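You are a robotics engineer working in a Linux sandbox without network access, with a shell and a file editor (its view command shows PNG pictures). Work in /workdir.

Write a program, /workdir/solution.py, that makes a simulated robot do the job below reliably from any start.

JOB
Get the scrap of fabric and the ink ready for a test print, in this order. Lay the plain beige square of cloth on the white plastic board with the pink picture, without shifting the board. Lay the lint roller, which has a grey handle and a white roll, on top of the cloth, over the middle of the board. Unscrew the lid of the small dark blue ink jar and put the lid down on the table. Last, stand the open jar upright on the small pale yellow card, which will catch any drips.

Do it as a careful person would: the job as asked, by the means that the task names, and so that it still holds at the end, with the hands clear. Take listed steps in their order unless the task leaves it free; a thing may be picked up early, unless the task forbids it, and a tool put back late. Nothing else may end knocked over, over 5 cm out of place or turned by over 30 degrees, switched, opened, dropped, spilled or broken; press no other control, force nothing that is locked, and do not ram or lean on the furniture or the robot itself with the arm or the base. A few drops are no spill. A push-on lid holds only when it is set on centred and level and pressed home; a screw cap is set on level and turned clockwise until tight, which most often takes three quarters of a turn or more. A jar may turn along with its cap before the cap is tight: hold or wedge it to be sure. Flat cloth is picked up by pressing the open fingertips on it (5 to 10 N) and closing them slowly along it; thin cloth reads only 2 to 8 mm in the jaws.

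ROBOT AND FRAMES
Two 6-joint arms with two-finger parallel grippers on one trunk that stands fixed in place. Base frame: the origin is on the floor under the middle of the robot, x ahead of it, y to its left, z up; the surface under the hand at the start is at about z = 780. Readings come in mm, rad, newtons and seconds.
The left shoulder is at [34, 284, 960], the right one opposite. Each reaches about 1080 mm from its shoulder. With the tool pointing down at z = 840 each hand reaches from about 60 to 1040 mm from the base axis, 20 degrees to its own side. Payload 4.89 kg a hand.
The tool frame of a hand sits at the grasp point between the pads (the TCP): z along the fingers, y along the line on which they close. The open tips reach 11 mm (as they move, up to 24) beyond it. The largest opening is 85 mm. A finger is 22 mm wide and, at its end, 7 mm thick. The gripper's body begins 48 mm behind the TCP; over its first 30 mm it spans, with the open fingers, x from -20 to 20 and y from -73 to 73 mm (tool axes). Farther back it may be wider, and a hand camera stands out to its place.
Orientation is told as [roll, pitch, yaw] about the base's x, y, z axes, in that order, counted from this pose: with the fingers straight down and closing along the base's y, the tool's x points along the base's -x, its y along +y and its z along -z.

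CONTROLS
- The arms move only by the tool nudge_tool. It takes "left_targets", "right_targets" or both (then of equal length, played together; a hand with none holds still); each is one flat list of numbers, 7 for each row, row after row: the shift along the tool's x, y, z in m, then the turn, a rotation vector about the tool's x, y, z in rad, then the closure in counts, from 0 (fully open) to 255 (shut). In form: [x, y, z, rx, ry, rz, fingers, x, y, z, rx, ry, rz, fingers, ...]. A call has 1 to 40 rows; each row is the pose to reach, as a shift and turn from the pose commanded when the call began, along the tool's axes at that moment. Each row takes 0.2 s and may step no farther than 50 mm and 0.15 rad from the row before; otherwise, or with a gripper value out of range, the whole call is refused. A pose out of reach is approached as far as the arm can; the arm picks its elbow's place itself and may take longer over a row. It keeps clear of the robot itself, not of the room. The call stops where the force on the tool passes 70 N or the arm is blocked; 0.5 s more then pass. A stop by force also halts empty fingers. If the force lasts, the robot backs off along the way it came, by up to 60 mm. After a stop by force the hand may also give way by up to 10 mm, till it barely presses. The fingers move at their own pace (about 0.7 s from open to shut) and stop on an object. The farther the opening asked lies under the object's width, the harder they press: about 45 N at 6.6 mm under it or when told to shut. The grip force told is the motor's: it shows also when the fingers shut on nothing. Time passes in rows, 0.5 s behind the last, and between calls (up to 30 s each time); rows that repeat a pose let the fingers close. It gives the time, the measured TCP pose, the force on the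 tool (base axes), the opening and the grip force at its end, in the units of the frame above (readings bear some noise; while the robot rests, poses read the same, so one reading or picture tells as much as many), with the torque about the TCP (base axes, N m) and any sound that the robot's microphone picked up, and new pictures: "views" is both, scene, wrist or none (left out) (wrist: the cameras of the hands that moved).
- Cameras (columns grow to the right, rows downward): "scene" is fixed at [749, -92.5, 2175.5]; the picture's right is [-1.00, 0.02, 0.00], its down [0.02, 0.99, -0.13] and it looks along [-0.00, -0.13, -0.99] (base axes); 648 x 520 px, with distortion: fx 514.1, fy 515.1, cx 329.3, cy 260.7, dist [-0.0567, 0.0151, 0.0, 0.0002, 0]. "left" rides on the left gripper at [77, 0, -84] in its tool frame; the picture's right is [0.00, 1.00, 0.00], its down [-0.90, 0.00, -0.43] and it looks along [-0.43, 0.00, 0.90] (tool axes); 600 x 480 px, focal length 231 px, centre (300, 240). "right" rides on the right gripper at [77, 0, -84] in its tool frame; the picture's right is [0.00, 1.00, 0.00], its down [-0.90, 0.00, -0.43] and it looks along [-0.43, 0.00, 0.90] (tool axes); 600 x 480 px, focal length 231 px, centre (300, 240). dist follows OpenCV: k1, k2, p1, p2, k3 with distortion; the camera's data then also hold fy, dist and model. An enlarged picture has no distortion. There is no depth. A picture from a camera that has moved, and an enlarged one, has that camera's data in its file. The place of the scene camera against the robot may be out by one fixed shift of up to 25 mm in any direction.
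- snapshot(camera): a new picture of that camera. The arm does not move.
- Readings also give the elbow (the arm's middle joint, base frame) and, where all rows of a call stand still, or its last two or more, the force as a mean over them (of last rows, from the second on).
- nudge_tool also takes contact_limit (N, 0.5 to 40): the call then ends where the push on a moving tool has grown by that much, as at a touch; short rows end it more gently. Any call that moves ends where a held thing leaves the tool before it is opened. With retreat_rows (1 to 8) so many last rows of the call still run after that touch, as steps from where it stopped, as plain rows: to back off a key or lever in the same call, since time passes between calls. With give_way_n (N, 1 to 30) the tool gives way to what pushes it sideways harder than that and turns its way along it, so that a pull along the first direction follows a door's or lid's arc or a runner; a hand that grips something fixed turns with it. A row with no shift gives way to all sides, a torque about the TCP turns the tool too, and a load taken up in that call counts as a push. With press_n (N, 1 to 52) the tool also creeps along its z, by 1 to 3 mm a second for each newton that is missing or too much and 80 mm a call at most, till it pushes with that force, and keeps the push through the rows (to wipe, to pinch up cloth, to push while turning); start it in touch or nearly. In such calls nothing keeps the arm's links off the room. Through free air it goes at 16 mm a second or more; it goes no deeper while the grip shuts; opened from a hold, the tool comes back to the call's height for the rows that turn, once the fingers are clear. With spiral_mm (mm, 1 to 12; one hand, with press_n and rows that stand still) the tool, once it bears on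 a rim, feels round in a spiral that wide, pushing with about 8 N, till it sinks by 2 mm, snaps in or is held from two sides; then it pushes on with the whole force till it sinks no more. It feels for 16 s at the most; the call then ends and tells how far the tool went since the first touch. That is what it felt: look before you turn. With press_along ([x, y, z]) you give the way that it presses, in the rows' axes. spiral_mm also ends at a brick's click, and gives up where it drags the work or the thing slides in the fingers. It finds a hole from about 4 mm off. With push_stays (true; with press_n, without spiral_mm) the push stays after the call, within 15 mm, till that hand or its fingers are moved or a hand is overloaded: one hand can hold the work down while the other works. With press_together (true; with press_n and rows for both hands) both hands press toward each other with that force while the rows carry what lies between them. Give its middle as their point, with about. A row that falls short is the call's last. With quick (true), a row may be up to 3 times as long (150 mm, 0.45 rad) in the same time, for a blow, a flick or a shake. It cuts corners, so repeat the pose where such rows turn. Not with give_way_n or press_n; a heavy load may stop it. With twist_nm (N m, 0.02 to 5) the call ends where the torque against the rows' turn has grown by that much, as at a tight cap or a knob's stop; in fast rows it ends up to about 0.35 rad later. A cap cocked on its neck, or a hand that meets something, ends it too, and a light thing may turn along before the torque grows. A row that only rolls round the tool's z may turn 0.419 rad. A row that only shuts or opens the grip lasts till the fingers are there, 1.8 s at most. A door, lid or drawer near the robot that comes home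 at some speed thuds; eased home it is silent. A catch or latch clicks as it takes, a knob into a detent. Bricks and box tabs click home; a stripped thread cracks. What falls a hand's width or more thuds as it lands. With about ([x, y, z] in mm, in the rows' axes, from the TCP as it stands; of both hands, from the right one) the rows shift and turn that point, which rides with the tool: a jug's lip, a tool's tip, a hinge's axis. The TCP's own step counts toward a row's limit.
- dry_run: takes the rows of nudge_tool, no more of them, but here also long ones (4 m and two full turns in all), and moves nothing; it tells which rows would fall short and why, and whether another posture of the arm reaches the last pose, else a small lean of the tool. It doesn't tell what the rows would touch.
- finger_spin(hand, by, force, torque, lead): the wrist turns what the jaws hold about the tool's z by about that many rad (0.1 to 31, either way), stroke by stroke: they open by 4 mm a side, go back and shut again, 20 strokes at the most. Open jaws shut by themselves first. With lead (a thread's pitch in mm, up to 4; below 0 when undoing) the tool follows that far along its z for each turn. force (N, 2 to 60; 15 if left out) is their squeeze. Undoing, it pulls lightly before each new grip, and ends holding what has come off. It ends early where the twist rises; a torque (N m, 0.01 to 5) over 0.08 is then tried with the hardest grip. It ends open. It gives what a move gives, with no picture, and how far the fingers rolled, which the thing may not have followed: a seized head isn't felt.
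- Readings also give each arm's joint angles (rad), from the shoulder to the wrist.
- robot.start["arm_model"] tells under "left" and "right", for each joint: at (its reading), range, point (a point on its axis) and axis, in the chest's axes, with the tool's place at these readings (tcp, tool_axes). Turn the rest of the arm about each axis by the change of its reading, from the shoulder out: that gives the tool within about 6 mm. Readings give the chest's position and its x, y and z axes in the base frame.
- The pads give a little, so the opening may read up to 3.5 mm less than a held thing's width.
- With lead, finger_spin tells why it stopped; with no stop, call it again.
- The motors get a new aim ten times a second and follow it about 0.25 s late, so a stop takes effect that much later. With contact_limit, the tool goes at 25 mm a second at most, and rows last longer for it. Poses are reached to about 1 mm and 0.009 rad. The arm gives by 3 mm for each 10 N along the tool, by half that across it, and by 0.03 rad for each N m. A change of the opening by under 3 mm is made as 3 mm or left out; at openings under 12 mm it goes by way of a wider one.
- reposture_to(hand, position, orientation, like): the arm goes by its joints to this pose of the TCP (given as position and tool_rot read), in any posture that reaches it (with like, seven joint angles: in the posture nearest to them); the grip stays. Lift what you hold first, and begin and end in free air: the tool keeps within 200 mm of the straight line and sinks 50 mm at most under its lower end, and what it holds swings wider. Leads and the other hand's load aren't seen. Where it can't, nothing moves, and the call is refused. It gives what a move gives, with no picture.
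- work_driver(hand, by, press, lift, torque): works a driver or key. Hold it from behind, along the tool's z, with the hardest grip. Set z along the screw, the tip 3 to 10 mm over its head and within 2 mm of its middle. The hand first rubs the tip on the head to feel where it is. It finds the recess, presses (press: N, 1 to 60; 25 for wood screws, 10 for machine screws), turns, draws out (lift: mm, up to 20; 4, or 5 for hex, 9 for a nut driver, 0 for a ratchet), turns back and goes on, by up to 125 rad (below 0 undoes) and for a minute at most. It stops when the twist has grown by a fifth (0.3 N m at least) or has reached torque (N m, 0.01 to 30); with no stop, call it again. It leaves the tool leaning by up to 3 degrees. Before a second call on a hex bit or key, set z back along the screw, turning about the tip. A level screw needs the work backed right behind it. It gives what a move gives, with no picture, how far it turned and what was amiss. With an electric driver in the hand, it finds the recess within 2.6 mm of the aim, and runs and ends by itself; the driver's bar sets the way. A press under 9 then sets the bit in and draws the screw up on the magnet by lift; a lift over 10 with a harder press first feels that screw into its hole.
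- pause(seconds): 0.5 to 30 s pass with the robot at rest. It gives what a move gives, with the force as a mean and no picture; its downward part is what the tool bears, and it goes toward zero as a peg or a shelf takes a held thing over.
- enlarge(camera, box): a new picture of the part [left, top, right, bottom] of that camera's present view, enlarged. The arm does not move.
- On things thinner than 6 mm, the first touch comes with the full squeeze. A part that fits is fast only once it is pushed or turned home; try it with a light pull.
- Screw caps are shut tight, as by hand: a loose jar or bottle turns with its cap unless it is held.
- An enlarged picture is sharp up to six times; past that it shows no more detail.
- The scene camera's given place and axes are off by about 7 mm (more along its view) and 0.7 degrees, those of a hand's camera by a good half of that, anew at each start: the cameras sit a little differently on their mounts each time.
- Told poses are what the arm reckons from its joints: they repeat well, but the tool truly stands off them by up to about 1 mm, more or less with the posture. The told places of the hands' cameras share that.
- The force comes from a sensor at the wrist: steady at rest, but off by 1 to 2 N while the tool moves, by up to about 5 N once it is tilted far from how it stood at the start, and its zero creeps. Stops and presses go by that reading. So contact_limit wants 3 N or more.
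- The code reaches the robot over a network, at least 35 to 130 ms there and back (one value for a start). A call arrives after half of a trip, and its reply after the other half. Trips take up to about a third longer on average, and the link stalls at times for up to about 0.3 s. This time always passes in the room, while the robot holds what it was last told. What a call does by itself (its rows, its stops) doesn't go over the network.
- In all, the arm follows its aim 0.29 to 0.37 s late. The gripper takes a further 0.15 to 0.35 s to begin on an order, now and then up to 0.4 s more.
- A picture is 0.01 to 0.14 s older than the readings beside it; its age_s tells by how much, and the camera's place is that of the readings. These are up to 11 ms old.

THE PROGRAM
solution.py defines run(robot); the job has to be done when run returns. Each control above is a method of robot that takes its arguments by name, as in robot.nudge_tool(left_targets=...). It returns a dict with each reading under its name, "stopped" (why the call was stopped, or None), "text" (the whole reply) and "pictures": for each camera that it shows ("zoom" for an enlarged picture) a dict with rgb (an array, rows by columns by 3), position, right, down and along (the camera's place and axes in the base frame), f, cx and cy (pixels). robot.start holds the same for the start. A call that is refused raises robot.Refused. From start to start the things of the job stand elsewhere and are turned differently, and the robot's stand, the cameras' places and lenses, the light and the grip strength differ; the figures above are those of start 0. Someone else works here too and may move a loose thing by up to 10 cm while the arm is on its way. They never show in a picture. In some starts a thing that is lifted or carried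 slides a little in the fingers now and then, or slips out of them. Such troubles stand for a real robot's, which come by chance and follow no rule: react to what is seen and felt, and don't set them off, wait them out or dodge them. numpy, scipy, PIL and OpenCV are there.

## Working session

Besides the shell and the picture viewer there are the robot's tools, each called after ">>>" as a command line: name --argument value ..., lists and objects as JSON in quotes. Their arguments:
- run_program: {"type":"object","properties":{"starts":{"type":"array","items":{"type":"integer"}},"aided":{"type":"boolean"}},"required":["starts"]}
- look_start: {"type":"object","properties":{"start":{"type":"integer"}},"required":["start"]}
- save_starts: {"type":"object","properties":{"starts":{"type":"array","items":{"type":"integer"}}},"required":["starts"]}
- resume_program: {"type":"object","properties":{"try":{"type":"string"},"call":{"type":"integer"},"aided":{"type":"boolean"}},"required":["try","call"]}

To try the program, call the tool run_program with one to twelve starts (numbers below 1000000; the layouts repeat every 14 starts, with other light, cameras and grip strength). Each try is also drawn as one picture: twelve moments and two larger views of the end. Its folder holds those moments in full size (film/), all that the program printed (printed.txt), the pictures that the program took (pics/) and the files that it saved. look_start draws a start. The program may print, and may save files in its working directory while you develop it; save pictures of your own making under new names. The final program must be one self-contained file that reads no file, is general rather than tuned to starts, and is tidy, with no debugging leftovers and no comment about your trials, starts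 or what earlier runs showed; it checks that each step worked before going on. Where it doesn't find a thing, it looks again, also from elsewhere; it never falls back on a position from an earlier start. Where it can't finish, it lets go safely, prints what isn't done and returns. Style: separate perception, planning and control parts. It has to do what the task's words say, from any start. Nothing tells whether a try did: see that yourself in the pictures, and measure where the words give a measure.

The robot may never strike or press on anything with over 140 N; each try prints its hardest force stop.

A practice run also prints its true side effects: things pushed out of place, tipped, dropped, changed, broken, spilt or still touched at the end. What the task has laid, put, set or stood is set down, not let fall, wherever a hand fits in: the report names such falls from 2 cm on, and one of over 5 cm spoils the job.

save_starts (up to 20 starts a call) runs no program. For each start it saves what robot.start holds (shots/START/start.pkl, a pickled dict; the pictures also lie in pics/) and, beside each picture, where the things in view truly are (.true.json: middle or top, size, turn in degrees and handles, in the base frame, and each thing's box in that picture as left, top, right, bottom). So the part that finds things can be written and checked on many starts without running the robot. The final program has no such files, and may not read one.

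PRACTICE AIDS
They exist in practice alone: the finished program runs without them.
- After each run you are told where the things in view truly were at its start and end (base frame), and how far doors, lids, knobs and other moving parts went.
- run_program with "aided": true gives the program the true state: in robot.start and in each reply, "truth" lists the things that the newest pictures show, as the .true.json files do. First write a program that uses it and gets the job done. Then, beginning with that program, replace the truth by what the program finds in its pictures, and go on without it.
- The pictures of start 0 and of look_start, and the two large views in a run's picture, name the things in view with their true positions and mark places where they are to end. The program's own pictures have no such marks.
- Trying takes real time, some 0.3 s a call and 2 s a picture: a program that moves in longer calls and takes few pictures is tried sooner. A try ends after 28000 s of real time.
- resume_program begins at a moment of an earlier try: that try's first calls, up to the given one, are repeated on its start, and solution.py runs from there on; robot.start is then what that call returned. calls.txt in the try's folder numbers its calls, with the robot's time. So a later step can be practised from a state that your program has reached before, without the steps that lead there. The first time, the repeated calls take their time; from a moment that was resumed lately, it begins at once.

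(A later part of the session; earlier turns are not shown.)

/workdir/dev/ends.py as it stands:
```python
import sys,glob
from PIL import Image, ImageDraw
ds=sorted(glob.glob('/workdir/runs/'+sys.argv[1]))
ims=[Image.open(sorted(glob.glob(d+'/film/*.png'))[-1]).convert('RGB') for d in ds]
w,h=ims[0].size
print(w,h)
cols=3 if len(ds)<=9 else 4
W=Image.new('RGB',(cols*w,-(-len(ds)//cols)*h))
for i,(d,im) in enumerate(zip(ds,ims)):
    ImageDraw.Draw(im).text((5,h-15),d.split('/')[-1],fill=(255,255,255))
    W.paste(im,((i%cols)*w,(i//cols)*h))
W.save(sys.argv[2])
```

View /workdir/tmp/ends017.png

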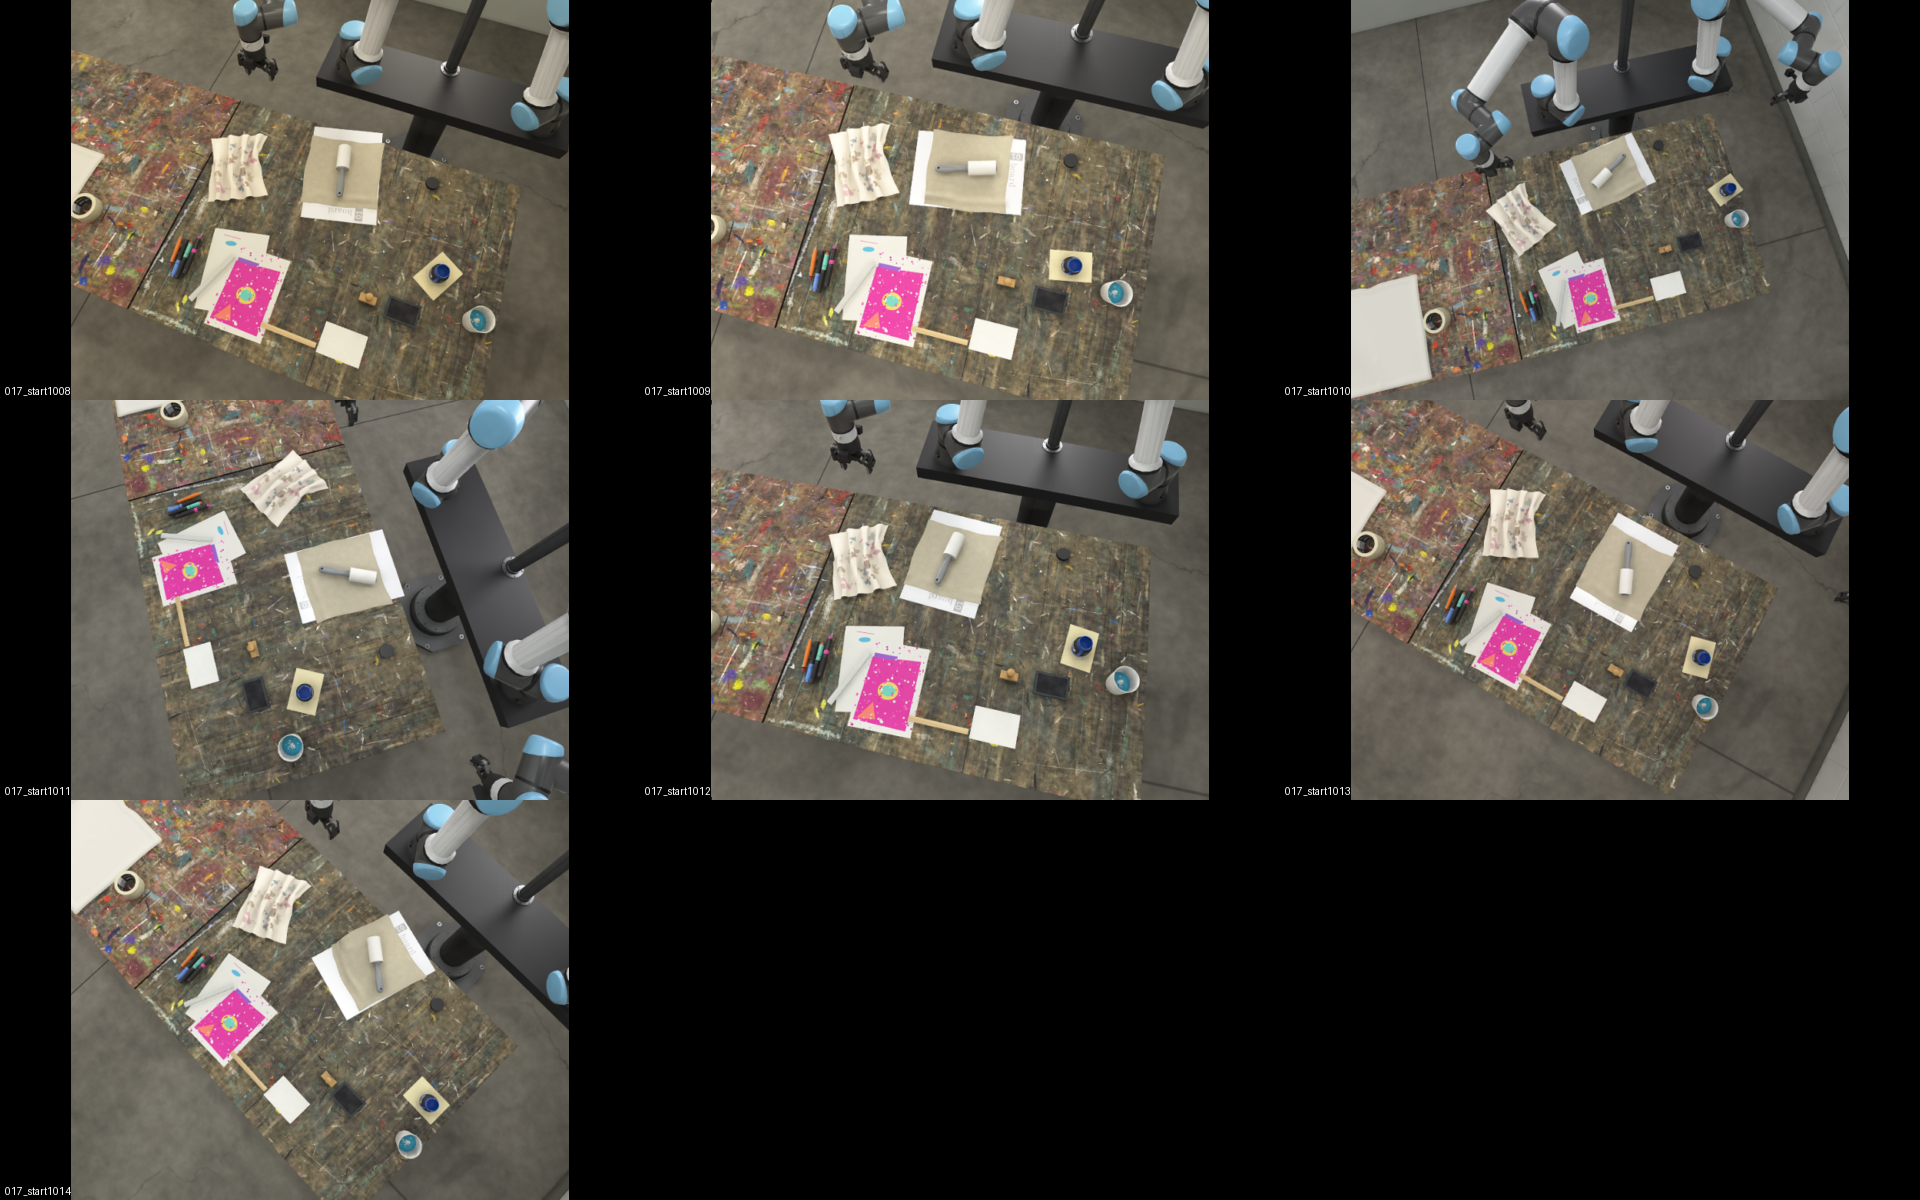

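>>> run_program --starts '[1015,1016,1017,1018,1019,1020,1021]'

```text
start 1015: the program ran to its end; ended at 311 s after 130 calls; force stops 0; side effects: none; picture: runs/018_start1015/film.png
truly, at the start (base frame, mm): calico square middle [501.0, 159.0, 781.0], its own corners [[346.0, 318.0, 781.0], [344.0, 15.0, 781.0], [647.0, 7.0, 781.0], [649.0, 309.0, 781.0]], 100% lying open; plastic board middle [605.0, -266.0, 781.0], turned 73.0 degrees; lint roller middle [1031.0, -284.0, 806.0], turned 175.0 degrees; ink jar middle [744.0, 22.0, 819.0], turned -90.0 degrees; side table top [804.0, -211.0, 780.0], turned -90.0 degrees; swatch card middle [749.0, 320.0, 781.0], turned 57.0 degrees; ink jar lid middle [744.0, 22.0, 854.0], turned -90.0 degrees
truly, at the end (base frame, mm): calico square middle [604.0, -269.0, 783.0], its own corners [[505.0, -73.0, 782.0], [417.0, -362.0, 782.0], [695.0, -451.0, 782.0], [785.0, -189.0, 782.0]], 99% lying open; plastic board middle [605.0, -266.0, 781.0], turned 73.0 degrees; lint roller middle [608.0, -268.0, 808.0], turned 174.0 degrees; ink jar middle [748.0, 317.0, 820.0], turned -102.0 degrees; side table top [804.0, -211.0, 780.0], turned -90.0 degrees; swatch card middle [749.0, 320.0, 781.0], turned 57.0 degrees; stained rag middle [636.0, -697.0, 788.0], its own corners [[458.0, -638.0, 781.0], [553.0, -858.0, 781.0], [813.0, -740.0, 781.0], [707.0, -529.0, 782.0]], 71% lying open
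The job is done.

start 1016: the program ran to its end; ended at 290 s after 130 calls; force stops 0; side effects: none; picture: runs/018_start1016/film.png
truly, at the start (base frame, mm): calico square middle [451.0, 159.0, 781.0], its own corners [[296.0, 318.0, 781.0], [294.0, 15.0, 781.0], [597.0, 7.0, 781.0], [599.0, 309.0, 781.0]], 100% lying open; plastic board middle [471.0, -210.0, 781.0], turned -2.0 degrees; lint roller middle [829.0, -173.0, 806.0], turned -15.0 degrees; ink jar middle [694.0, -5.0, 819.0], turned -90.0 degrees; side table top [754.0, -211.0, 780.0], turned -90.0 degrees; swatch card middle [714.0, 209.0, 781.0], turned 172.0 degrees; mixing cup middle [850.0, 306.0, 828.0], turned -90.0 degrees; ink jar lid middle [694.0, -5.0, 854.0], turned -90.0 degrees; ink pad middle [900.0, 80.0, 786.0], turned -90.0 degrees; rubber stamp middle [900.0, -54.0, 816.0], turned -90.0 degrees; paper sheet middle [972.0, -531.0, 780.0], its own corners [[804.0, -459.0, 780.0], [848.0, -664.0, 780.0], [1139.0, -602.0, 780.0], [1095.0, -397.0, 780.0]], 100% lying open; test print middle [1020.0, -448.0, 781.0], its own corners [[868.0, -349.0, 780.0], [875.0, -558.0, 781.0], [1172.0, -548.0, 780.0], [1164.0, -338.0, 780.0]], 100% lying open
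truly, at the end (base frame, mm): calico square middle [465.0, -209.0, 783.0], its own corners [[316.0, -46.0, 781.0], [306.0, -348.0, 781.0], [600.0, -362.0, 782.0], [618.0, -71.0, 782.0]], 100% lying open; plastic board middle [471.0, -210.0, 781.0], turned -2.0 degrees; lint roller middle [455.0, -203.0, 808.0], turned -17.0 degrees; ink jar middle [717.0, 210.0, 820.0], turned -102.0 degrees; side table top [754.0, -211.0, 780.0], turned -90.0 degrees; swatch card middle [714.0, 209.0, 781.0], turned 172.0 degrees; stained rag middle [586.0, -697.0, 788.0], its own corners [[408.0, -638.0, 781.0], [503.0, -858.0, 781.0], [763.0, -740.0, 781.0], [657.0, -529.0, 782.0]], 71% lying open
The job is done.

start 1017: the program ran to its end; ended at 312 s after 130 calls; force stops 0; side effects: none; picture: runs/018_start1017/film.png
truly, at the start (base frame, mm): calico square middle [551.0, 159.0, 781.0], its own corners [[396.0, 318.0, 781.0], [394.0, 15.0, 781.0], [697.0, 6.0, 781.0], [699.0, 309.0, 781.0]], 100% lying open; plastic board middle [531.0, -236.0, 781.0], turned -87.0 degrees; lint roller middle [914.0, -292.0, 806.0], turned -5.0 degrees; ink jar middle [794.0, -7.0, 819.0], turned -90.0 degrees; side table top [854.0, -211.0, 780.0], turned -90.0 degrees; swatch card middle [799.0, 212.0, 781.0], turned -11.0 degrees; ink jar lid middle [794.0, -7.0, 854.0], turned -90.0 degrees; mixing cup middle [950.0, 304.0, 828.0], turned -90.0 degrees
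truly, at the end (base frame, mm): calico square middle [528.0, -237.0, 782.0], its own corners [[366.0, -89.0, 782.0], [382.0, -391.0, 782.0], [683.0, -376.0, 782.0], [666.0, -80.0, 782.0]], 100% lying open; plastic board middle [531.0, -236.0, 781.0], turned -87.0 degrees; lint roller middle [529.0, -234.0, 807.0], turned -3.0 degrees; ink jar middle [801.0, 207.0, 820.0], turned -103.0 degrees; side table top [854.0, -211.0, 780.0], turned -90.0 degrees; swatch card middle [799.0, 212.0, 781.0], turned -11.0 degrees; stained rag middle [686.0, -697.0, 788.0], its own corners [[508.0, -638.0, 781.0], [603.0, -858.0, 781.0], [863.0, -740.0, 781.0], [757.0, -529.0, 782.0]], 71% lying open
The job is done.

start 1018: the program ran to its end; ended at 328 s after 145 calls; force stops 0; side effects: none; picture: runs/018_start1018/film.png
truly, at the start (base frame, mm): calico square middle [501.0, 209.0, 781.0], its own corners [[346.0, 368.0, 781.0], [344.0, 65.0, 781.0], [647.0, 57.0, 781.0], [649.0, 359.0, 781.0]], 100% lying open; plastic board middle [527.0, -254.0, 781.0], turned 83.0 degrees; lint roller middle [925.0, -209.0, 806.0], turned -153.0 degrees; ink jar middle [722.0, 19.0, 819.0], turned -90.0 degrees; side table top [804.0, -161.0, 780.0], turned -90.0 degrees; swatch card middle [797.0, 174.0, 781.0], turned 15.0 degrees; ink jar lid middle [722.0, 19.0, 854.0], turned -90.0 degrees
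truly, at the end (base frame, mm): calico square middle [533.0, -253.0, 782.0], its own corners [[397.0, -79.0, 782.0], [362.0, -379.0, 782.0], [660.0, -417.0, 782.0], [693.0, -121.0, 781.0]], 100% lying open; plastic board middle [527.0, -254.0, 781.0], turned 83.0 degrees; lint roller middle [535.0, -255.0, 807.0], turned -153.0 degrees; ink jar middle [801.0, 174.0, 820.0], turned -82.0 degrees; side table top [804.0, -161.0, 780.0], turned -90.0 degrees; swatch card middle [797.0, 174.0, 781.0], turned 15.0 degrees; stained rag middle [636.0, -647.0, 788.0], its own corners [[458.0, -588.0, 781.0], [553.0, -808.0, 781.0], [813.0, -690.0, 781.0], [707.0, -479.0, 782.0]], 71% lying open
Setback (stand the jar on the card): the jar slipped
The job is done.

start 1019: the program ran to its end; ended at 328 s after 144 calls; force stops 0; side effects: none; picture: runs/018_start1019/film.png
truly, at the start (base frame, mm): calico square middle [451.0, 209.0, 781.0], its own corners [[295.0, 368.0, 781.0], [294.0, 65.0, 781.0], [597.0, 57.0, 781.0], [599.0, 359.0, 781.0]], 100% lying open; plastic board middle [512.0, -191.0, 781.0], turned -90.0 degrees; lint roller middle [857.0, -169.0, 806.0], turned -16.0 degrees; ink jar middle [672.0, 19.0, 819.0], turned -90.0 degrees; side table top [754.0, -161.0, 780.0], turned -90.0 degrees; swatch card middle [738.0, 181.0, 781.0], turned -121.0 degrees; ink jar lid middle [672.0, 19.0, 854.0], turned -90.0 degrees; mixing cup middle [828.0, 330.0, 828.0], turned -90.0 degrees
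truly, at the end (base frame, mm): calico square middle [519.0, -194.0, 783.0], its own corners [[366.0, -36.0, 782.0], [368.0, -338.0, 782.0], [651.0, -347.0, 782.0], [668.0, -56.0, 782.0]], 100% lying open; plastic board middle [512.0, -191.0, 781.0], turned -90.0 degrees; lint roller middle [507.0, -188.0, 808.0], turned -17.0 degrees; ink jar middle [742.0, 182.0, 820.0], turned -97.0 degrees; side table top [754.0, -161.0, 780.0], turned -90.0 degrees; swatch card middle [738.0, 181.0, 781.0], turned -121.0 degrees; stained rag middle [586.0, -647.0, 788.0], its own corners [[409.0, -588.0, 781.0], [504.0, -808.0, 781.0], [763.0, -690.0, 781.0], [657.0, -479.0, 782.0]], 71% lying open
Setback (lay the roller on the cloth): stopped in row 10 (right hand): the held thing left the tool; the commanded pose is now the measured one
The job is done.

start 1020: the program ran to its end; ended at 312 s after 131 calls; force stops 0; side effects: none; picture: runs/018_start1020/film.png
truly, at the start (base frame, mm): calico square middle [501.0, 209.0, 781.0], its own corners [[346.0, 368.0, 781.0], [344.0, 65.0, 781.0], [647.0, 57.0, 781.0], [649.0, 359.0, 781.0]], 100% lying open; plastic board middle [556.0, -256.0, 781.0], turned 62.0 degrees; lint roller middle [1028.0, -162.0, 806.0], turned -7.0 degrees; ink jar middle [744.0, 55.0, 819.0], turned -90.0 degrees; side table top [804.0, -161.0, 780.0], turned -90.0 degrees; swatch card middle [767.0, 198.0, 781.0], turned 21.0 degrees; ink jar lid middle [744.0, 55.0, 854.0], turned -90.0 degrees; mixing cup middle [900.0, 366.0, 828.0], turned -90.0 degrees; stained rag middle [636.0, -647.0, 788.0], its own corners [[458.0, -588.0, 781.0], [553.0, -808.0, 781.0], [813.0, -690.0, 781.0], [707.0, -479.0,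 782.0]], 71% lying open; ink pad middle [950.0, 130.0, 786.0], turned -90.0 degrees
truly, at the end (base frame, mm): calico square middle [548.0, -264.0, 782.0], its own corners [[485.0, -52.0, 782.0], [345.0, -320.0, 782.0], [602.0, -461.0, 781.0], [746.0, -206.0, 782.0]], 100% lying open; plastic board middle [556.0, -256.0, 781.0], turned 62.0 degrees; lint roller middle [547.0, -262.0, 808.0], turned -7.0 degrees; ink jar middle [768.0, 196.0, 820.0], turned -105.0 degrees; side table top [804.0, -161.0, 780.0], turned -90.0 degrees; swatch card middle [767.0, 198.0, 781.0], turned 21.0 degrees; stained rag middle [636.0, -647.0, 788.0], its own corners [[458.0, -588.0, 781.0], [553.0, -808.0, 781.0], [813.0, -690.0, 781.0], [707.0, -479.0, 782.0]], 71% lying open
The job is done.

start 1021: the program ran to its end; ended at 318 s after 133 calls; force stops 0; side effects: none; picture: runs/018_start1021/film.png
truly, at the start (base frame, mm): calico square middle [551.0, 209.0, 781.0], its own corners [[396.0, 368.0, 781.0], [394.0, 65.0, 781.0], [697.0, 56.0, 781.0], [699.0, 359.0, 781.0]], 100% lying open; plastic board middle [663.0, -283.0, 781.0], turned -90.0 degrees; lint roller middle [722.0, -64.0, 806.0], turned 27.0 degrees; ink jar middle [794.0, 61.0, 819.0], turned -90.0 degrees; side table top [854.0, -161.0, 780.0], turned -90.0 degrees; swatch card middle [862.0, 262.0, 781.0], turned 0.0 degrees; ink jar lid middle [794.0, 61.0, 854.0], turned -90.0 degrees
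truly, at the end (base frame, mm): calico square middle [667.0, -274.0, 783.0], its own corners [[508.0, -123.0, 781.0], [527.0, -425.0, 782.0], [789.0, -423.0, 784.0], [806.0, -127.0, 781.0]], 96% lying open; plastic board middle [663.0, -283.0, 781.0], turned -90.0 degrees; lint roller middle [651.0, -283.0, 808.0], turned 27.0 degrees; ink jar middle [862.0, 257.0, 820.0], turned -112.0 degrees; side table top [854.0, -161.0, 780.0], turned -90.0 degrees; swatch card middle [862.0, 262.0, 781.0], turned 0.0 degrees; stained rag middle [686.0, -647.0, 788.0], its own corners [[508.0, -588.0, 781.0], [603.0, -808.0, 781.0], [863.0, -690.0, 781.0], [757.0, -479.0, 782.0]], 71% lying open
The job is done.
```

```bash
python3 /workdir/dev/ends.py '018_*' /workdir/tmp/ends018.png; ls /workdir/runs/017_start1013/pics /workdir/runs/018_start1019/pics | head -120 | tr '\n' ' '; cat /workdir/runs/017_start1013/printed.txt
```

```text
640 400
/workdir/runs/017_start1013/pics: 000_left.json 000_left.png 000_right.json 000_right.png 000_scene.json 000_scene.png 002_scene.json 002_scene.png 005_right.json 005_right.png 009_left.json 009_left.png 012_left.json 012_left.png 013_right.json 013_right.png 016_left.json 016_left.png 017_right.json 017_right.png 026_left.json 026_left.png 027_right.json 027_right.png 037_right.json 037_right.png 038_right.json 038_right.png 039_right.json 039_right.png 041_right.json 041_right.png 044_right.json 044_right.png 053_right.json 053_right.png 056_right.json 056_right.png 058_right.json 058_right.png 072_right.json 072_right.png 074_right.json 074_right.png 077_right.json 077_right.png 079_right.json 079_right.png 082_right.json 082_right.png 097_right.json 097_right.png 136_left.json 136_left.png 138_left.json 138_left.png 140_left.json 140_left.png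 143_left.json 143_left.png 154_left.json 154_left.png 156_left.json 156_left.png 160_right.json 160_right.png 161_right.json 161_right.png 162_right.json 162_right.png 164_right.json 164_right.png 167_left.json 167_left.png 169_left.json 169_left.png 172_left.json 172_left.png  /workdir/runs/018_start1019/pics: 000_left.json 000_left.png 000_right.json 000_right.png 000_scene.json 000_scene.png 002_scene.json 002_scene.png 005_right.json 005_right.png 009_left.json 009_left.png 012_left.json 012_left.png 013_right.json 013_right.png 016_left.json 016_left.png 017_right.json 017_right.png 026_left.json 026_left.png 027_right.json 027_right.png 038_right.json 038_right.png 039_right.json 039_right.png 041_right.json 041_right.png 043_right.json 043_right.png 046_right.json 046_right.png 055_right.json 055_right.png 058_right.json 058_right.png 060_right.json Setback (lay the roller on the cloth): stopped in row 10 (right hand): the held thing left the tool; the commanded pose is now the measured one
The job is done.
```

View /workdir/tmp/ends018.png

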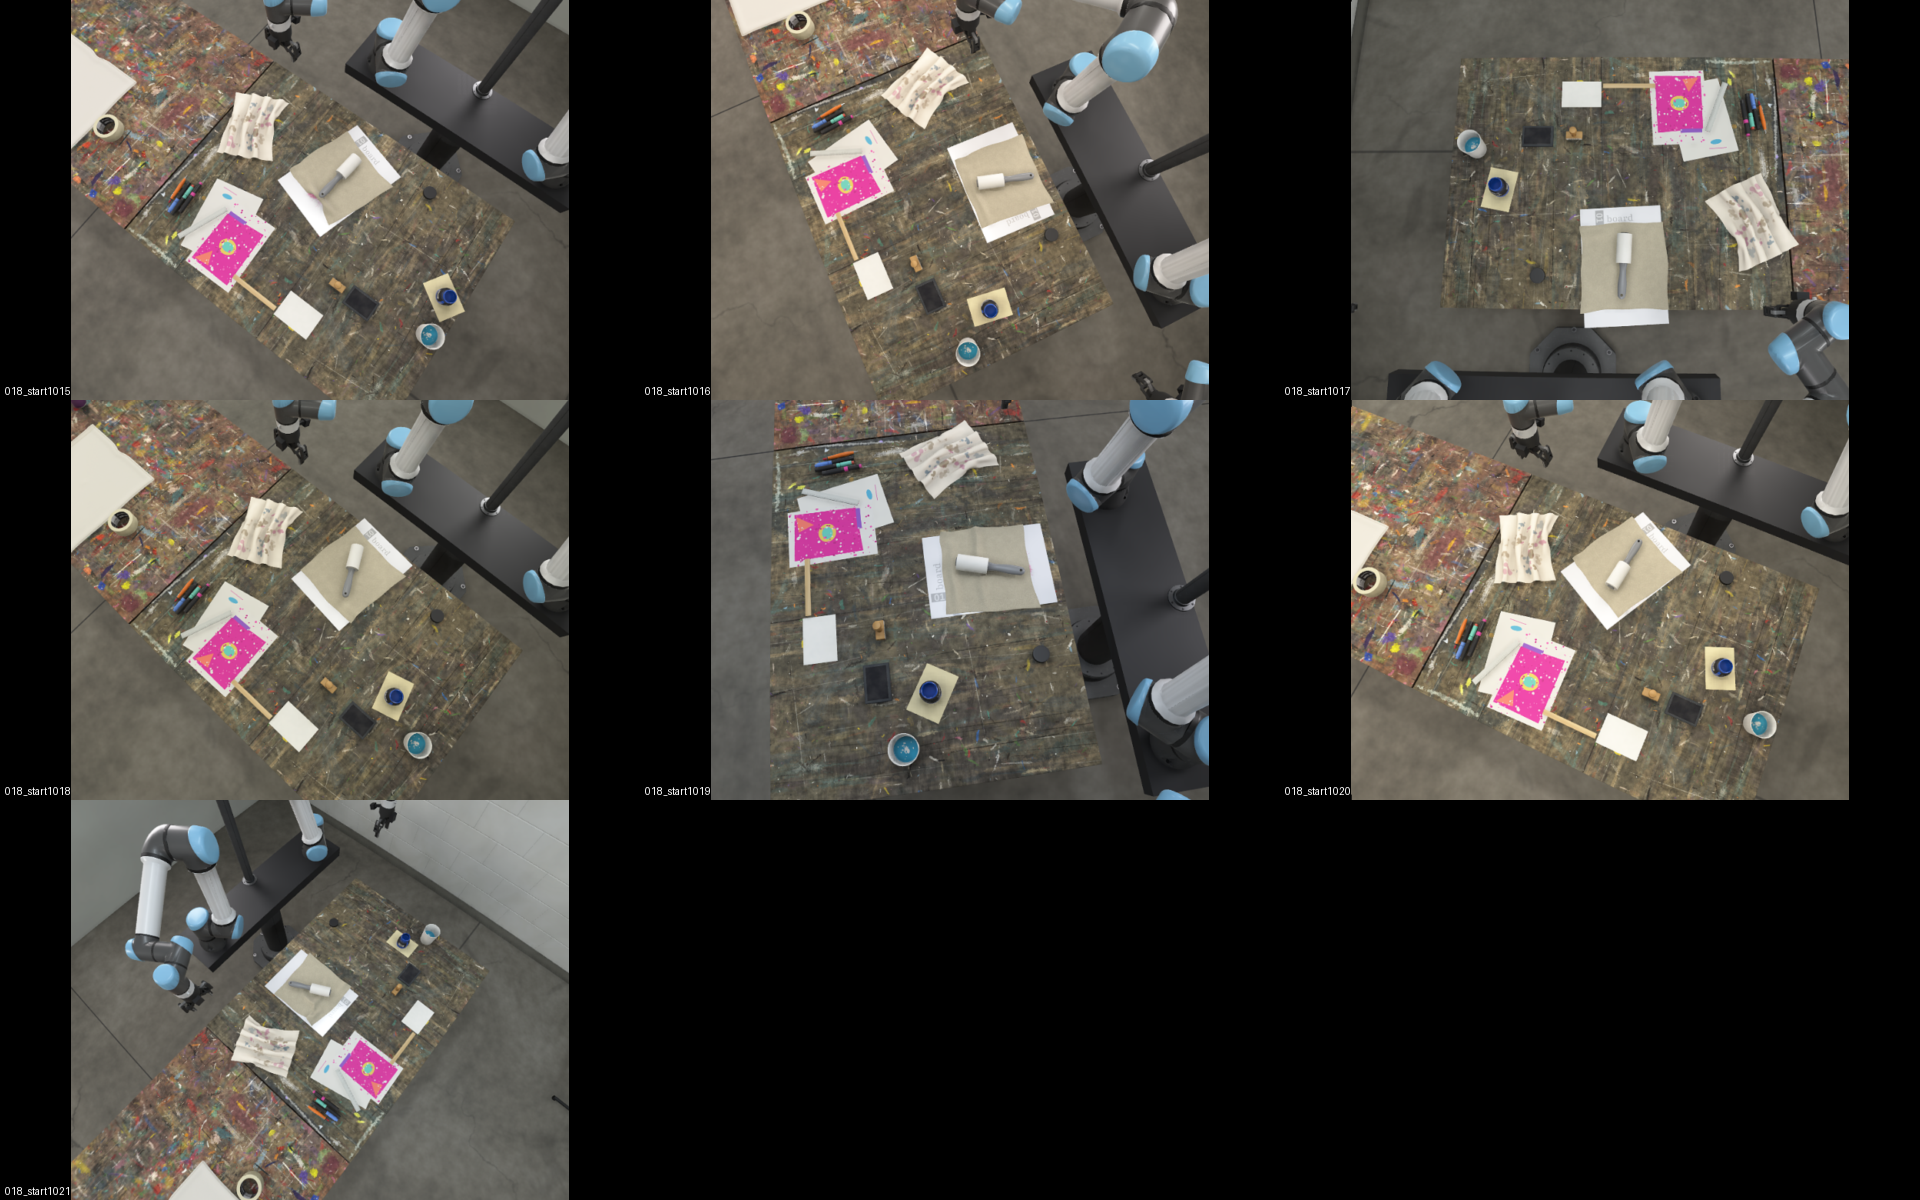

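View /workdir/runs/018_start1019/film.png

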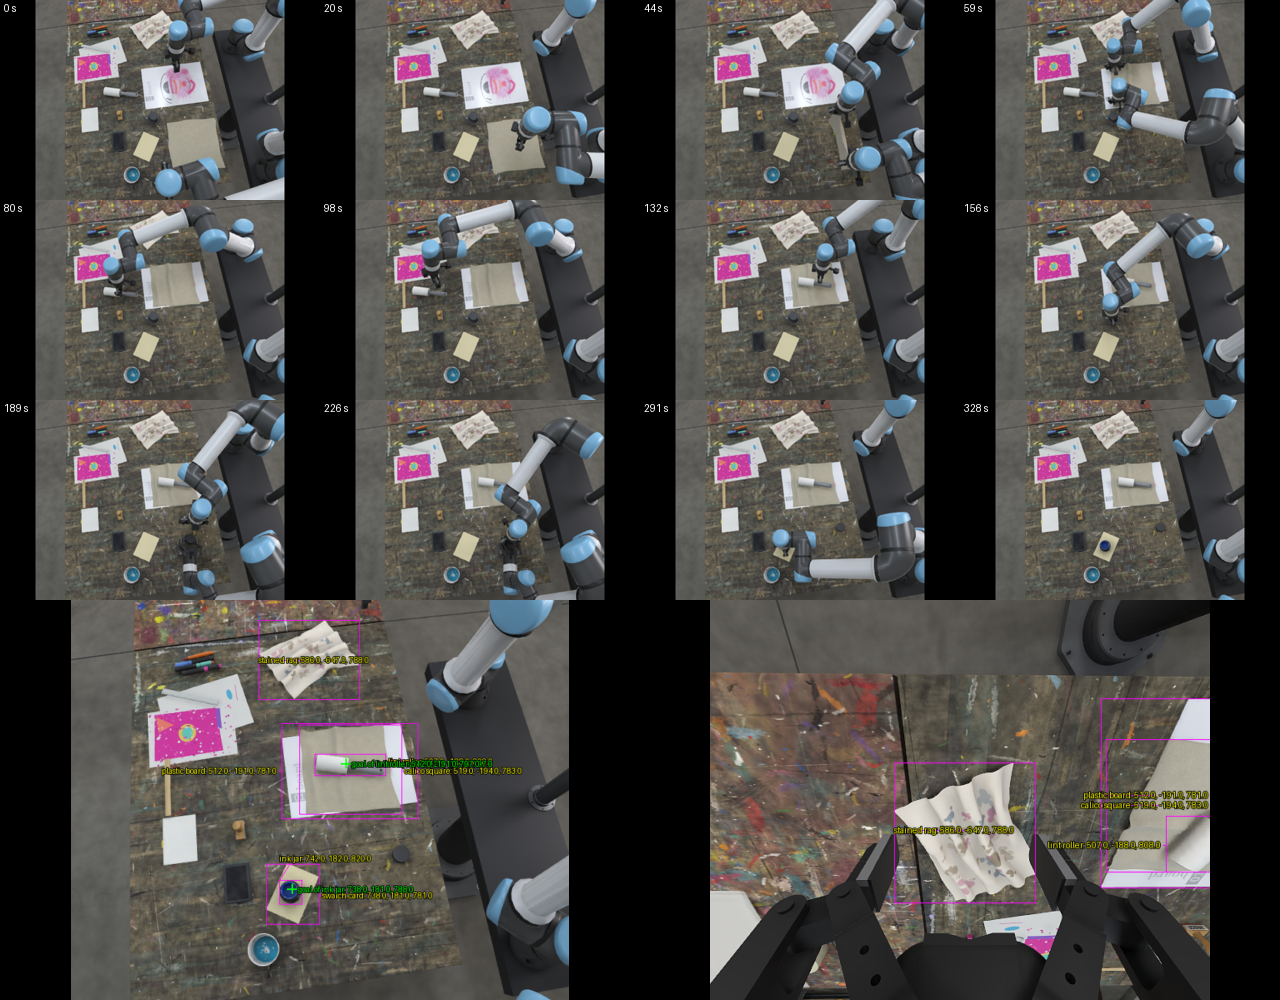

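>>> run_program --starts '[20301,31417,42533,53649,64765,75881,86997,98113,109229,220346,331462,442578]'

```text
start 20301: the program ran to its end; ended at 304 s after 131 calls; force stops 0; side effects: none; picture: runs/019_start20301/film.png
truly, at the start (base frame, mm): calico square middle [501.0, 159.0, 781.0], its own corners [[346.0, 318.0, 781.0], [344.0, 15.0, 781.0], [647.0, 7.0, 781.0], [649.0, 309.0, 781.0]], 100% lying open; plastic board middle [569.0, -303.0, 781.0], turned 8.0 degrees; lint roller middle [814.0, -227.0, 806.0], turned 106.0 degrees; ink jar middle [717.0, -31.0, 819.0], turned -90.0 degrees; side table top [804.0, -211.0, 780.0], turned -90.0 degrees; swatch card middle [816.0, 129.0, 781.0], turned -81.0 degrees; mixing cup middle [873.0, 280.0, 828.0], turned -90.0 degrees; ink jar lid middle [717.0, -31.0, 854.0], turned -90.0 degrees; stained rag middle [636.0, -697.0, 788.0], its own corners [[458.0, -638.0, 781.0], [553.0, -858.0, 781.0], [813.0, -740.0, 781.0], [707.0, -529.0, 782.0]], 71% lying open
truly, at the end (base frame, mm): calico square middle [573.0, -305.0, 782.0], its own corners [[396.0, -172.0, 782.0], [441.0, -471.0, 782.0], [739.0, -431.0, 782.0], [695.0, -135.0, 782.0]], 100% lying open; plastic board middle [569.0, -303.0, 781.0], turned 8.0 degrees; lint roller middle [567.0, -313.0, 807.0], turned 103.0 degrees; ink jar middle [818.0, 129.0, 820.0], turned -100.0 degrees; side table top [804.0, -211.0, 780.0], turned -90.0 degrees; swatch card middle [816.0, 129.0, 781.0], turned -81.0 degrees; stained rag middle [636.0, -697.0, 788.0], its own corners [[458.0, -638.0, 781.0], [553.0, -858.0, 781.0], [813.0, -740.0, 781.0], [707.0, -529.0, 782.0]], 71% lying open
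The job is done.

start 31417: the program ran to its end; ended at 310 s after 131 calls; force stops 0; side effects: none; picture: runs/019_start31417/film.png
truly, at the start (base frame, mm): calico square middle [501.0, 159.0, 781.0], its own corners [[346.0, 318.0, 781.0], [344.0, 15.0, 781.0], [647.0, 7.0, 781.0], [649.0, 309.0, 781.0]], 100% lying open; plastic board middle [569.0, -303.0, 781.0], turned 8.0 degrees; lint roller middle [814.0, -227.0, 806.0], turned 106.0 degrees; ink jar middle [717.0, -31.0, 819.0], turned -90.0 degrees; side table top [804.0, -211.0, 780.0], turned -90.0 degrees; swatch card middle [816.0, 129.0, 781.0], turned -81.0 degrees; ink jar lid middle [717.0, -31.0, 854.0], turned -90.0 degrees; mixing cup middle [873.0, 280.0, 828.0], turned -90.0 degrees
truly, at the end (base frame, mm): calico square middle [570.0, -299.0, 783.0], its own corners [[394.0, -168.0, 782.0], [441.0, -466.0, 782.0], [733.0, -424.0, 786.0], [686.0, -130.0, 782.0]], 100% lying open; plastic board middle [569.0, -303.0, 781.0], turned 8.0 degrees; lint roller middle [571.0, -314.0, 807.0], turned 106.0 degrees; ink jar middle [819.0, 130.0, 820.0], turned -101.0 degrees; side table top [804.0, -211.0, 780.0], turned -90.0 degrees; swatch card middle [816.0, 129.0, 781.0], turned -81.0 degrees; stained rag middle [636.0, -697.0, 788.0], its own corners [[458.0, -638.0, 781.0], [553.0, -858.0, 781.0], [813.0, -740.0, 781.0], [707.0, -529.0, 782.0]], 71% lying open
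The job is done.

start 42533: the program ran to its end; ended at 295 s after 131 calls; force stops 0; side effects: none; picture: runs/019_start42533/film.png
truly, at the start (base frame, mm): calico square middle [501.0, 159.0, 781.0], its own corners [[346.0, 318.0, 781.0], [344.0, 15.0, 781.0], [647.0, 7.0, 781.0], [649.0, 309.0, 781.0]], 100% lying open; plastic board middle [569.0, -303.0, 781.0], turned 8.0 degrees; lint roller middle [814.0, -227.0, 806.0], turned 106.0 degrees; ink jar middle [717.0, -31.0, 819.0], turned -90.0 degrees; side table top [804.0, -211.0, 780.0], turned -90.0 degrees; swatch card middle [816.0, 129.0, 781.0], turned -81.0 degrees; ink jar lid middle [717.0, -31.0, 854.0], turned -90.0 degrees
truly, at the end (base frame, mm): calico square middle [570.0, -300.0, 783.0], its own corners [[396.0, -164.0, 782.0], [437.0, -464.0, 782.0], [735.0, -426.0, 782.0], [698.0, -138.0, 782.0]], 100% lying open; plastic board middle [569.0, -303.0, 781.0], turned 8.0 degrees; lint roller middle [569.0, -312.0, 808.0], turned 106.0 degrees; ink jar middle [816.0, 130.0, 820.0], turned -102.0 degrees; side table top [804.0, -211.0, 780.0], turned -90.0 degrees; swatch card middle [816.0, 129.0, 781.0], turned -81.0 degrees; stained rag middle [636.0, -697.0, 788.0], its own corners [[458.0, -638.0, 781.0], [553.0, -858.0, 781.0], [813.0, -740.0, 781.0], [707.0, -529.0, 782.0]], 71% lying open
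The job is done.

start 53649: the program ran to its end; ended at 286 s after 130 calls; force stops 0; side effects: none; picture: runs/019_start53649/film.png
truly, at the start (base frame, mm): calico square middle [501.0, 159.0, 781.0], its own corners [[346.0, 318.0, 781.0], [344.0, 15.0, 781.0], [647.0, 7.0, 781.0], [649.0, 309.0, 781.0]], 100% lying open; plastic board middle [569.0, -303.0, 781.0], turned 8.0 degrees; lint roller middle [814.0, -227.0, 806.0], turned 106.0 degrees; ink jar middle [717.0, -31.0, 819.0], turned -90.0 degrees; side table top [804.0, -211.0, 780.0], turned -90.0 degrees; swatch card middle [816.0, 129.0, 781.0], turned -81.0 degrees; ink jar lid middle [717.0, -31.0, 854.0], turned -90.0 degrees; mixing cup middle [873.0, 280.0, 828.0], turned -90.0 degrees
truly, at the end (base frame, mm): calico square middle [567.0, -309.0, 782.0], its own corners [[390.0, -177.0, 782.0], [436.0, -476.0, 782.0], [733.0, -434.0, 782.0], [689.0, -139.0, 782.0]], 100% lying open; plastic board middle [569.0, -303.0, 781.0], turned 8.0 degrees; lint roller middle [563.0, -316.0, 807.0], turned 106.0 degrees; ink jar middle [818.0, 130.0, 820.0], turned -100.0 degrees; side table top [804.0, -211.0, 780.0], turned -90.0 degrees; swatch card middle [816.0, 129.0, 781.0], turned -81.0 degrees; stained rag middle [636.0, -697.0, 788.0], its own corners [[458.0, -638.0, 781.0], [553.0, -858.0, 781.0], [813.0, -740.0, 781.0], [707.0, -529.0, 782.0]], 71% lying open
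The job is done.

start 64765: the program ran to its end; ended at 303 s after 131 calls; force stops 0; side effects: none; picture: runs/019_start64765/film.png
truly, at the start (base frame, mm): calico square middle [501.0, 159.0, 781.0], its own corners [[345.0, 318.0, 781.0], [344.0, 15.0, 781.0], [647.0, 7.0, 781.0], [649.0, 309.0, 781.0]], 100% lying open; plastic board middle [569.0, -303.0, 781.0], turned 8.0 degrees; lint roller middle [814.0, -227.0, 806.0], turned 106.0 degrees; ink jar middle [717.0, -31.0, 819.0], turned -90.0 degrees; side table top [804.0, -211.0, 780.0], turned -90.0 degrees; swatch card middle [816.0, 129.0, 781.0], turned -81.0 degrees; ink jar lid middle [717.0, -31.0, 854.0], turned -90.0 degrees; mixing cup middle [873.0, 280.0, 828.0], turned -90.0 degrees
truly, at the end (base frame, mm): calico square middle [573.0, -298.0, 783.0], its own corners [[398.0, -166.0, 782.0], [445.0, -464.0, 782.0], [736.0, -423.0, 782.0], [691.0, -128.0, 782.0]], 100% lying open; plastic board middle [569.0, -303.0, 781.0], turned 8.0 degrees; lint roller middle [574.0, -304.0, 808.0], turned 105.0 degrees; ink jar middle [818.0, 124.0, 820.0], turned -100.0 degrees; side table top [804.0, -211.0, 780.0], turned -90.0 degrees; swatch card middle [816.0, 129.0, 781.0], turned -81.0 degrees; stained rag middle [636.0, -697.0, 788.0], its own corners [[459.0, -638.0, 781.0], [554.0, -858.0, 781.0], [813.0, -740.0, 781.0], [707.0, -529.0, 782.0]], 71% lying open
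The job is done.

start 75881: the program ran to its end; ended at 298 s after 131 calls; force stops 0; side effects: none; picture: runs/019_start75881/film.png
truly, at the start (base frame, mm): calico square middle [501.0, 159.0, 781.0], its own corners [[346.0, 318.0, 781.0], [344.0, 15.0, 781.0], [647.0, 7.0, 781.0], [649.0, 309.0, 781.0]], 100% lying open; plastic board middle [569.0, -303.0, 781.0], turned 8.0 degrees; lint roller middle [814.0, -227.0, 806.0], turned 106.0 degrees; ink jar middle [717.0, -31.0, 819.0], turned -90.0 degrees; side table top [804.0, -211.0, 780.0], turned -90.0 degrees; swatch card middle [816.0, 129.0, 781.0], turned -81.0 degrees; ink jar lid middle [717.0, -31.0, 854.0], turned -90.0 degrees; mixing cup middle [873.0, 280.0, 828.0], turned -90.0 degrees
truly, at the end (base frame, mm): calico square middle [572.0, -291.0, 782.0], its own corners [[405.0, -148.0, 782.0], [431.0, -449.0, 782.0], [728.0, -426.0, 782.0], [699.0, -129.0, 782.0]], 100% lying open; plastic board middle [569.0, -303.0, 781.0], turned 8.0 degrees; lint roller middle [573.0, -307.0, 807.0], turned 106.0 degrees; ink jar middle [819.0, 128.0, 820.0], turned -98.0 degrees; side table top [804.0, -211.0, 780.0], turned -90.0 degrees; swatch card middle [816.0, 129.0, 781.0], turned -81.0 degrees; stained rag middle [636.0, -697.0, 788.0], its own corners [[458.0, -638.0, 781.0], [553.0, -858.0, 781.0], [813.0, -740.0, 781.0], [707.0, -529.0, 782.0]], 71% lying open
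The job is done.

start 86997: the program ran to its end; ended at 329 s after 141 calls; force stops 0; side effects: none; picture: runs/019_start86997/film.png
truly, at the start (base frame, mm): calico square middle [501.0, 159.0, 781.0], its own corners [[345.0, 318.0, 781.0], [344.0, 15.0, 781.0], [647.0, 7.0, 781.0], [649.0, 309.0, 781.0]], 100% lying open; plastic board middle [569.0, -303.0, 781.0], turned 8.0 degrees; lint roller middle [814.0, -227.0, 806.0], turned 106.0 degrees; ink jar middle [717.0, -31.0, 819.0], turned -90.0 degrees; side table top [804.0, -211.0, 780.0], turned -90.0 degrees; swatch card middle [816.0, 129.0, 781.0], turned -81.0 degrees; ink jar lid middle [717.0, -31.0, 854.0], turned -90.0 degrees; mixing cup middle [873.0, 280.0, 828.0], turned -90.0 degrees
truly, at the end (base frame, mm): calico square middle [566.0, -303.0, 782.0], its own corners [[392.0, -167.0, 782.0], [430.0, -467.0, 781.0], [724.0, -432.0, 782.0], [694.0, -135.0, 782.0]], 100% lying open; plastic board middle [569.0, -303.0, 781.0], turned 8.0 degrees; lint roller middle [568.0, -318.0, 807.0], turned 109.0 degrees; ink jar middle [819.0, 129.0, 820.0], turned -103.0 degrees; side table top [804.0, -211.0, 780.0], turned -90.0 degrees; swatch card middle [816.0, 129.0, 781.0], turned -81.0 degrees; stained rag middle [636.0, -697.0, 788.0], its own corners [[459.0, -638.0, 781.0], [554.0, -858.0, 781.0], [813.0, -740.0, 781.0], [707.0, -529.0, 782.0]], 71% lying open
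Setback (lay the roller on the cloth): the fingers touched something on their way in
The job is done.

start 98113: the program ran to its end; ended at 305 s after 131 calls; force stops 0; side effects: none; picture: runs/019_start98113/film.png
truly, at the start (base frame, mm): calico square middle [501.0, 159.0, 781.0], its own corners [[346.0, 318.0, 781.0], [344.0, 15.0, 781.0], [647.0, 7.0, 781.0], [649.0, 309.0, 781.0]], 100% lying open; plastic board middle [569.0, -303.0, 781.0], turned 8.0 degrees; lint roller middle [814.0, -227.0, 806.0], turned 106.0 degrees; ink jar middle [717.0, -31.0, 819.0], turned -90.0 degrees; side table top [804.0, -211.0, 780.0], turned -90.0 degrees; swatch card middle [816.0, 129.0, 781.0], turned -81.0 degrees; ink jar lid middle [717.0, -31.0, 854.0], turned -90.0 degrees; mixing cup middle [873.0, 280.0, 828.0], turned -90.0 degrees
truly, at the end (base frame, mm): calico square middle [569.0, -301.0, 783.0], its own corners [[394.0, -167.0, 782.0], [437.0, -466.0, 782.0], [733.0, -428.0, 782.0], [688.0, -133.0, 782.0]], 100% lying open; plastic board middle [569.0, -303.0, 781.0], turned 8.0 degrees; lint roller middle [572.0, -317.0, 808.0], turned 106.0 degrees; ink jar middle [819.0, 128.0, 820.0], turned -98.0 degrees; side table top [804.0, -211.0, 780.0], turned -90.0 degrees; swatch card middle [816.0, 129.0, 781.0], turned -81.0 degrees; stained rag middle [636.0, -697.0, 788.0], its own corners [[458.0, -638.0, 781.0], [553.0, -858.0, 781.0], [813.0, -740.0, 781.0], [707.0, -529.0, 782.0]], 71% lying open
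The job is done.

start 109229: the program ran to its end; ended at 301 s after 131 calls; force stops 0; side effects: none; picture: runs/019_start109229/film.png
truly, at the start (base frame, mm): calico square middle [501.0, 159.0, 781.0], its own corners [[346.0, 318.0, 781.0], [344.0, 15.0, 781.0], [647.0, 7.0, 781.0], [649.0, 309.0, 781.0]], 100% lying open; plastic board middle [569.0, -303.0, 781.0], turned 8.0 degrees; lint roller middle [814.0, -227.0, 806.0], turned 106.0 degrees; ink jar middle [717.0, -31.0, 819.0], turned -90.0 degrees; side table top [804.0, -211.0, 780.0], turned -90.0 degrees; swatch card middle [816.0, 129.0, 781.0], turned -81.0 degrees; mixing cup middle [873.0, 280.0, 828.0], turned -90.0 degrees; ink jar lid middle [717.0, -31.0, 854.0], turned -90.0 degrees
truly, at the end (base frame, mm): calico square middle [573.0, -301.0, 783.0], its own corners [[397.0, -168.0, 782.0], [442.0, -467.0, 782.0], [738.0, -426.0, 782.0], [692.0, -133.0, 782.0]], 100% lying open; plastic board middle [569.0, -303.0, 781.0], turned 8.0 degrees; lint roller middle [572.0, -308.0, 808.0], turned 104.0 degrees; ink jar middle [820.0, 126.0, 820.0], turned -101.0 degrees; side table top [804.0, -211.0, 780.0], turned -90.0 degrees; swatch card middle [816.0, 129.0, 781.0], turned -81.0 degrees; stained rag middle [636.0, -697.0, 788.0], its own corners [[458.0, -638.0, 781.0], [553.0, -858.0, 781.0], [813.0, -740.0, 781.0], [707.0, -529.0, 782.0]], 71% lying open
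The job is done.

start 220346: the program ran to its end; ended at 305 s after 131 calls; force stops 0; side effects: none; picture: runs/019_start220346/film.png
truly, at the start (base frame, mm): calico square middle [551.0, 159.0, 781.0], its own corners [[396.0, 318.0, 781.0], [394.0, 15.0, 781.0], [697.0, 6.0, 781.0], [699.0, 309.0, 781.0]], 100% lying open; plastic board middle [565.0, -284.0, 781.0], turned -77.0 degrees; lint roller middle [997.0, -229.0, 806.0], turned -167.0 degrees; ink jar middle [794.0, 4.0, 819.0], turned -90.0 degrees; side table top [854.0, -211.0, 780.0], turned -90.0 degrees; swatch card middle [835.0, 167.0, 781.0], turned 149.0 degrees; ink jar lid middle [794.0, 4.0, 854.0], turned -90.0 degrees
truly, at the end (base frame, mm): calico square middle [568.0, -287.0, 782.0], its own corners [[382.0, -169.0, 782.0], [451.0, -463.0, 782.0], [740.0, -397.0, 782.0], [670.0, -108.0, 782.0]], 100% lying open; plastic board middle [565.0, -284.0, 781.0], turned -77.0 degrees; lint roller middle [570.0, -282.0, 808.0], turned -167.0 degrees; ink jar middle [838.0, 167.0, 820.0], turned -103.0 degrees; side table top [854.0, -211.0, 780.0], turned -90.0 degrees; swatch card middle [835.0, 167.0, 781.0], turned 149.0 degrees; stained rag middle [686.0, -697.0, 788.0], its own corners [[508.0, -638.0, 781.0], [603.0, -858.0, 781.0], [863.0, -740.0, 781.0], [757.0, -529.0, 782.0]], 71% lying open
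The job is done.

start 331462: the program ran to its end; ended at 300 s after 131 calls; force stops 0; side effects: none; picture: runs/019_start331462/film.png
truly, at the start (base frame, mm): calico square middle [501.0, 209.0, 781.0], its own corners [[346.0, 368.0, 781.0], [344.0, 65.0, 781.0], [647.0, 57.0, 781.0], [649.0, 359.0, 781.0]], 100% lying open; plastic board middle [556.0, -256.0, 781.0], turned 62.0 degrees; lint roller middle [1028.0, -162.0, 806.0], turned -7.0 degrees; ink jar middle [744.0, 55.0, 819.0], turned -90.0 degrees; side table top [804.0, -161.0, 780.0], turned -90.0 degrees; swatch card middle [767.0, 198.0, 781.0], turned 21.0 degrees; ink jar lid middle [744.0, 55.0, 854.0], turned -90.0 degrees
truly, at the end (base frame, mm): calico square middle [561.0, -257.0, 783.0], its own corners [[500.0, -47.0, 782.0], [358.0, -313.0, 782.0], [619.0, -456.0, 782.0], [753.0, -189.0, 782.0]], 100% lying open; plastic board middle [556.0, -256.0, 781.0], turned 62.0 degrees; lint roller middle [543.0, -256.0, 808.0], turned -8.0 degrees; ink jar middle [771.0, 201.0, 820.0], turned -102.0 degrees; side table top [804.0, -161.0, 780.0], turned -90.0 degrees; swatch card middle [767.0, 198.0, 781.0], turned 21.0 degrees; stained rag middle [636.0, -647.0, 788.0], its own corners [[458.0, -588.0, 781.0], [553.0, -808.0, 781.0], [813.0, -690.0, 781.0], [707.0, -479.0, 782.0]], 71% lying open
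The job is done.

start 442578: the program ran to its end; ended at 294 s after 131 calls; force stops 0; side effects: none; picture: runs/019_start442578/film.png
truly, at the start (base frame, mm): calico square middle [501.0, 209.0, 781.0], its own corners [[345.0, 368.0, 781.0], [344.0, 65.0, 781.0], [647.0, 57.0, 781.0], [649.0, 359.0, 781.0]], 100% lying open; plastic board middle [527.0, -254.0, 781.0], turned 83.0 degrees; lint roller middle [925.0, -209.0, 806.0], turned -153.0 degrees; ink jar middle [722.0, 19.0, 819.0], turned -90.0 degrees; side table top [804.0, -161.0, 780.0], turned -90.0 degrees; swatch card middle [797.0, 174.0, 781.0], turned 15.0 degrees; ink jar lid middle [722.0, 19.0, 854.0], turned -90.0 degrees; mixing cup middle [877.0, 330.0, 828.0], turned -90.0 degrees
truly, at the end (base frame, mm): calico square middle [528.0, -256.0, 782.0], its own corners [[390.0, -83.0, 782.0], [358.0, -384.0, 782.0], [655.0, -418.0, 782.0], [688.0, -123.0, 782.0]], 100% lying open; plastic board middle [527.0, -254.0, 781.0], turned 83.0 degrees; lint roller middle [531.0, -251.0, 808.0], turned -154.0 degrees; ink jar middle [801.0, 174.0, 820.0], turned -101.0 degrees; side table top [804.0, -161.0, 780.0], turned -90.0 degrees; swatch card middle [797.0, 174.0, 781.0], turned 15.0 degrees; stained rag middle [636.0, -647.0, 788.0], its own corners [[459.0, -588.0, 781.0], [554.0, -808.0, 781.0], [813.0, -690.0, 781.0], [707.0, -479.0, 782.0]], 71% lying open
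The job is done.
```

```bash
sed -i 's/convert(.RGB.) for d in ds\]/convert("RGB").crop((71,0,569,400)) for d in ds]/' /workdir/dev/ends.py; python3 /workdir/dev/ends.py '019_*' /workdir/tmp/ends019.png; python3 -c "print([n%14 for n in [499996,499998,499999,500000,500001,500002,500003,500004,500005,500007,500008,500009]])"
```

```text
498 400
[0, 2, 3, 4, 5, 6, 7, 8, 9, 11, 12, 13]
```

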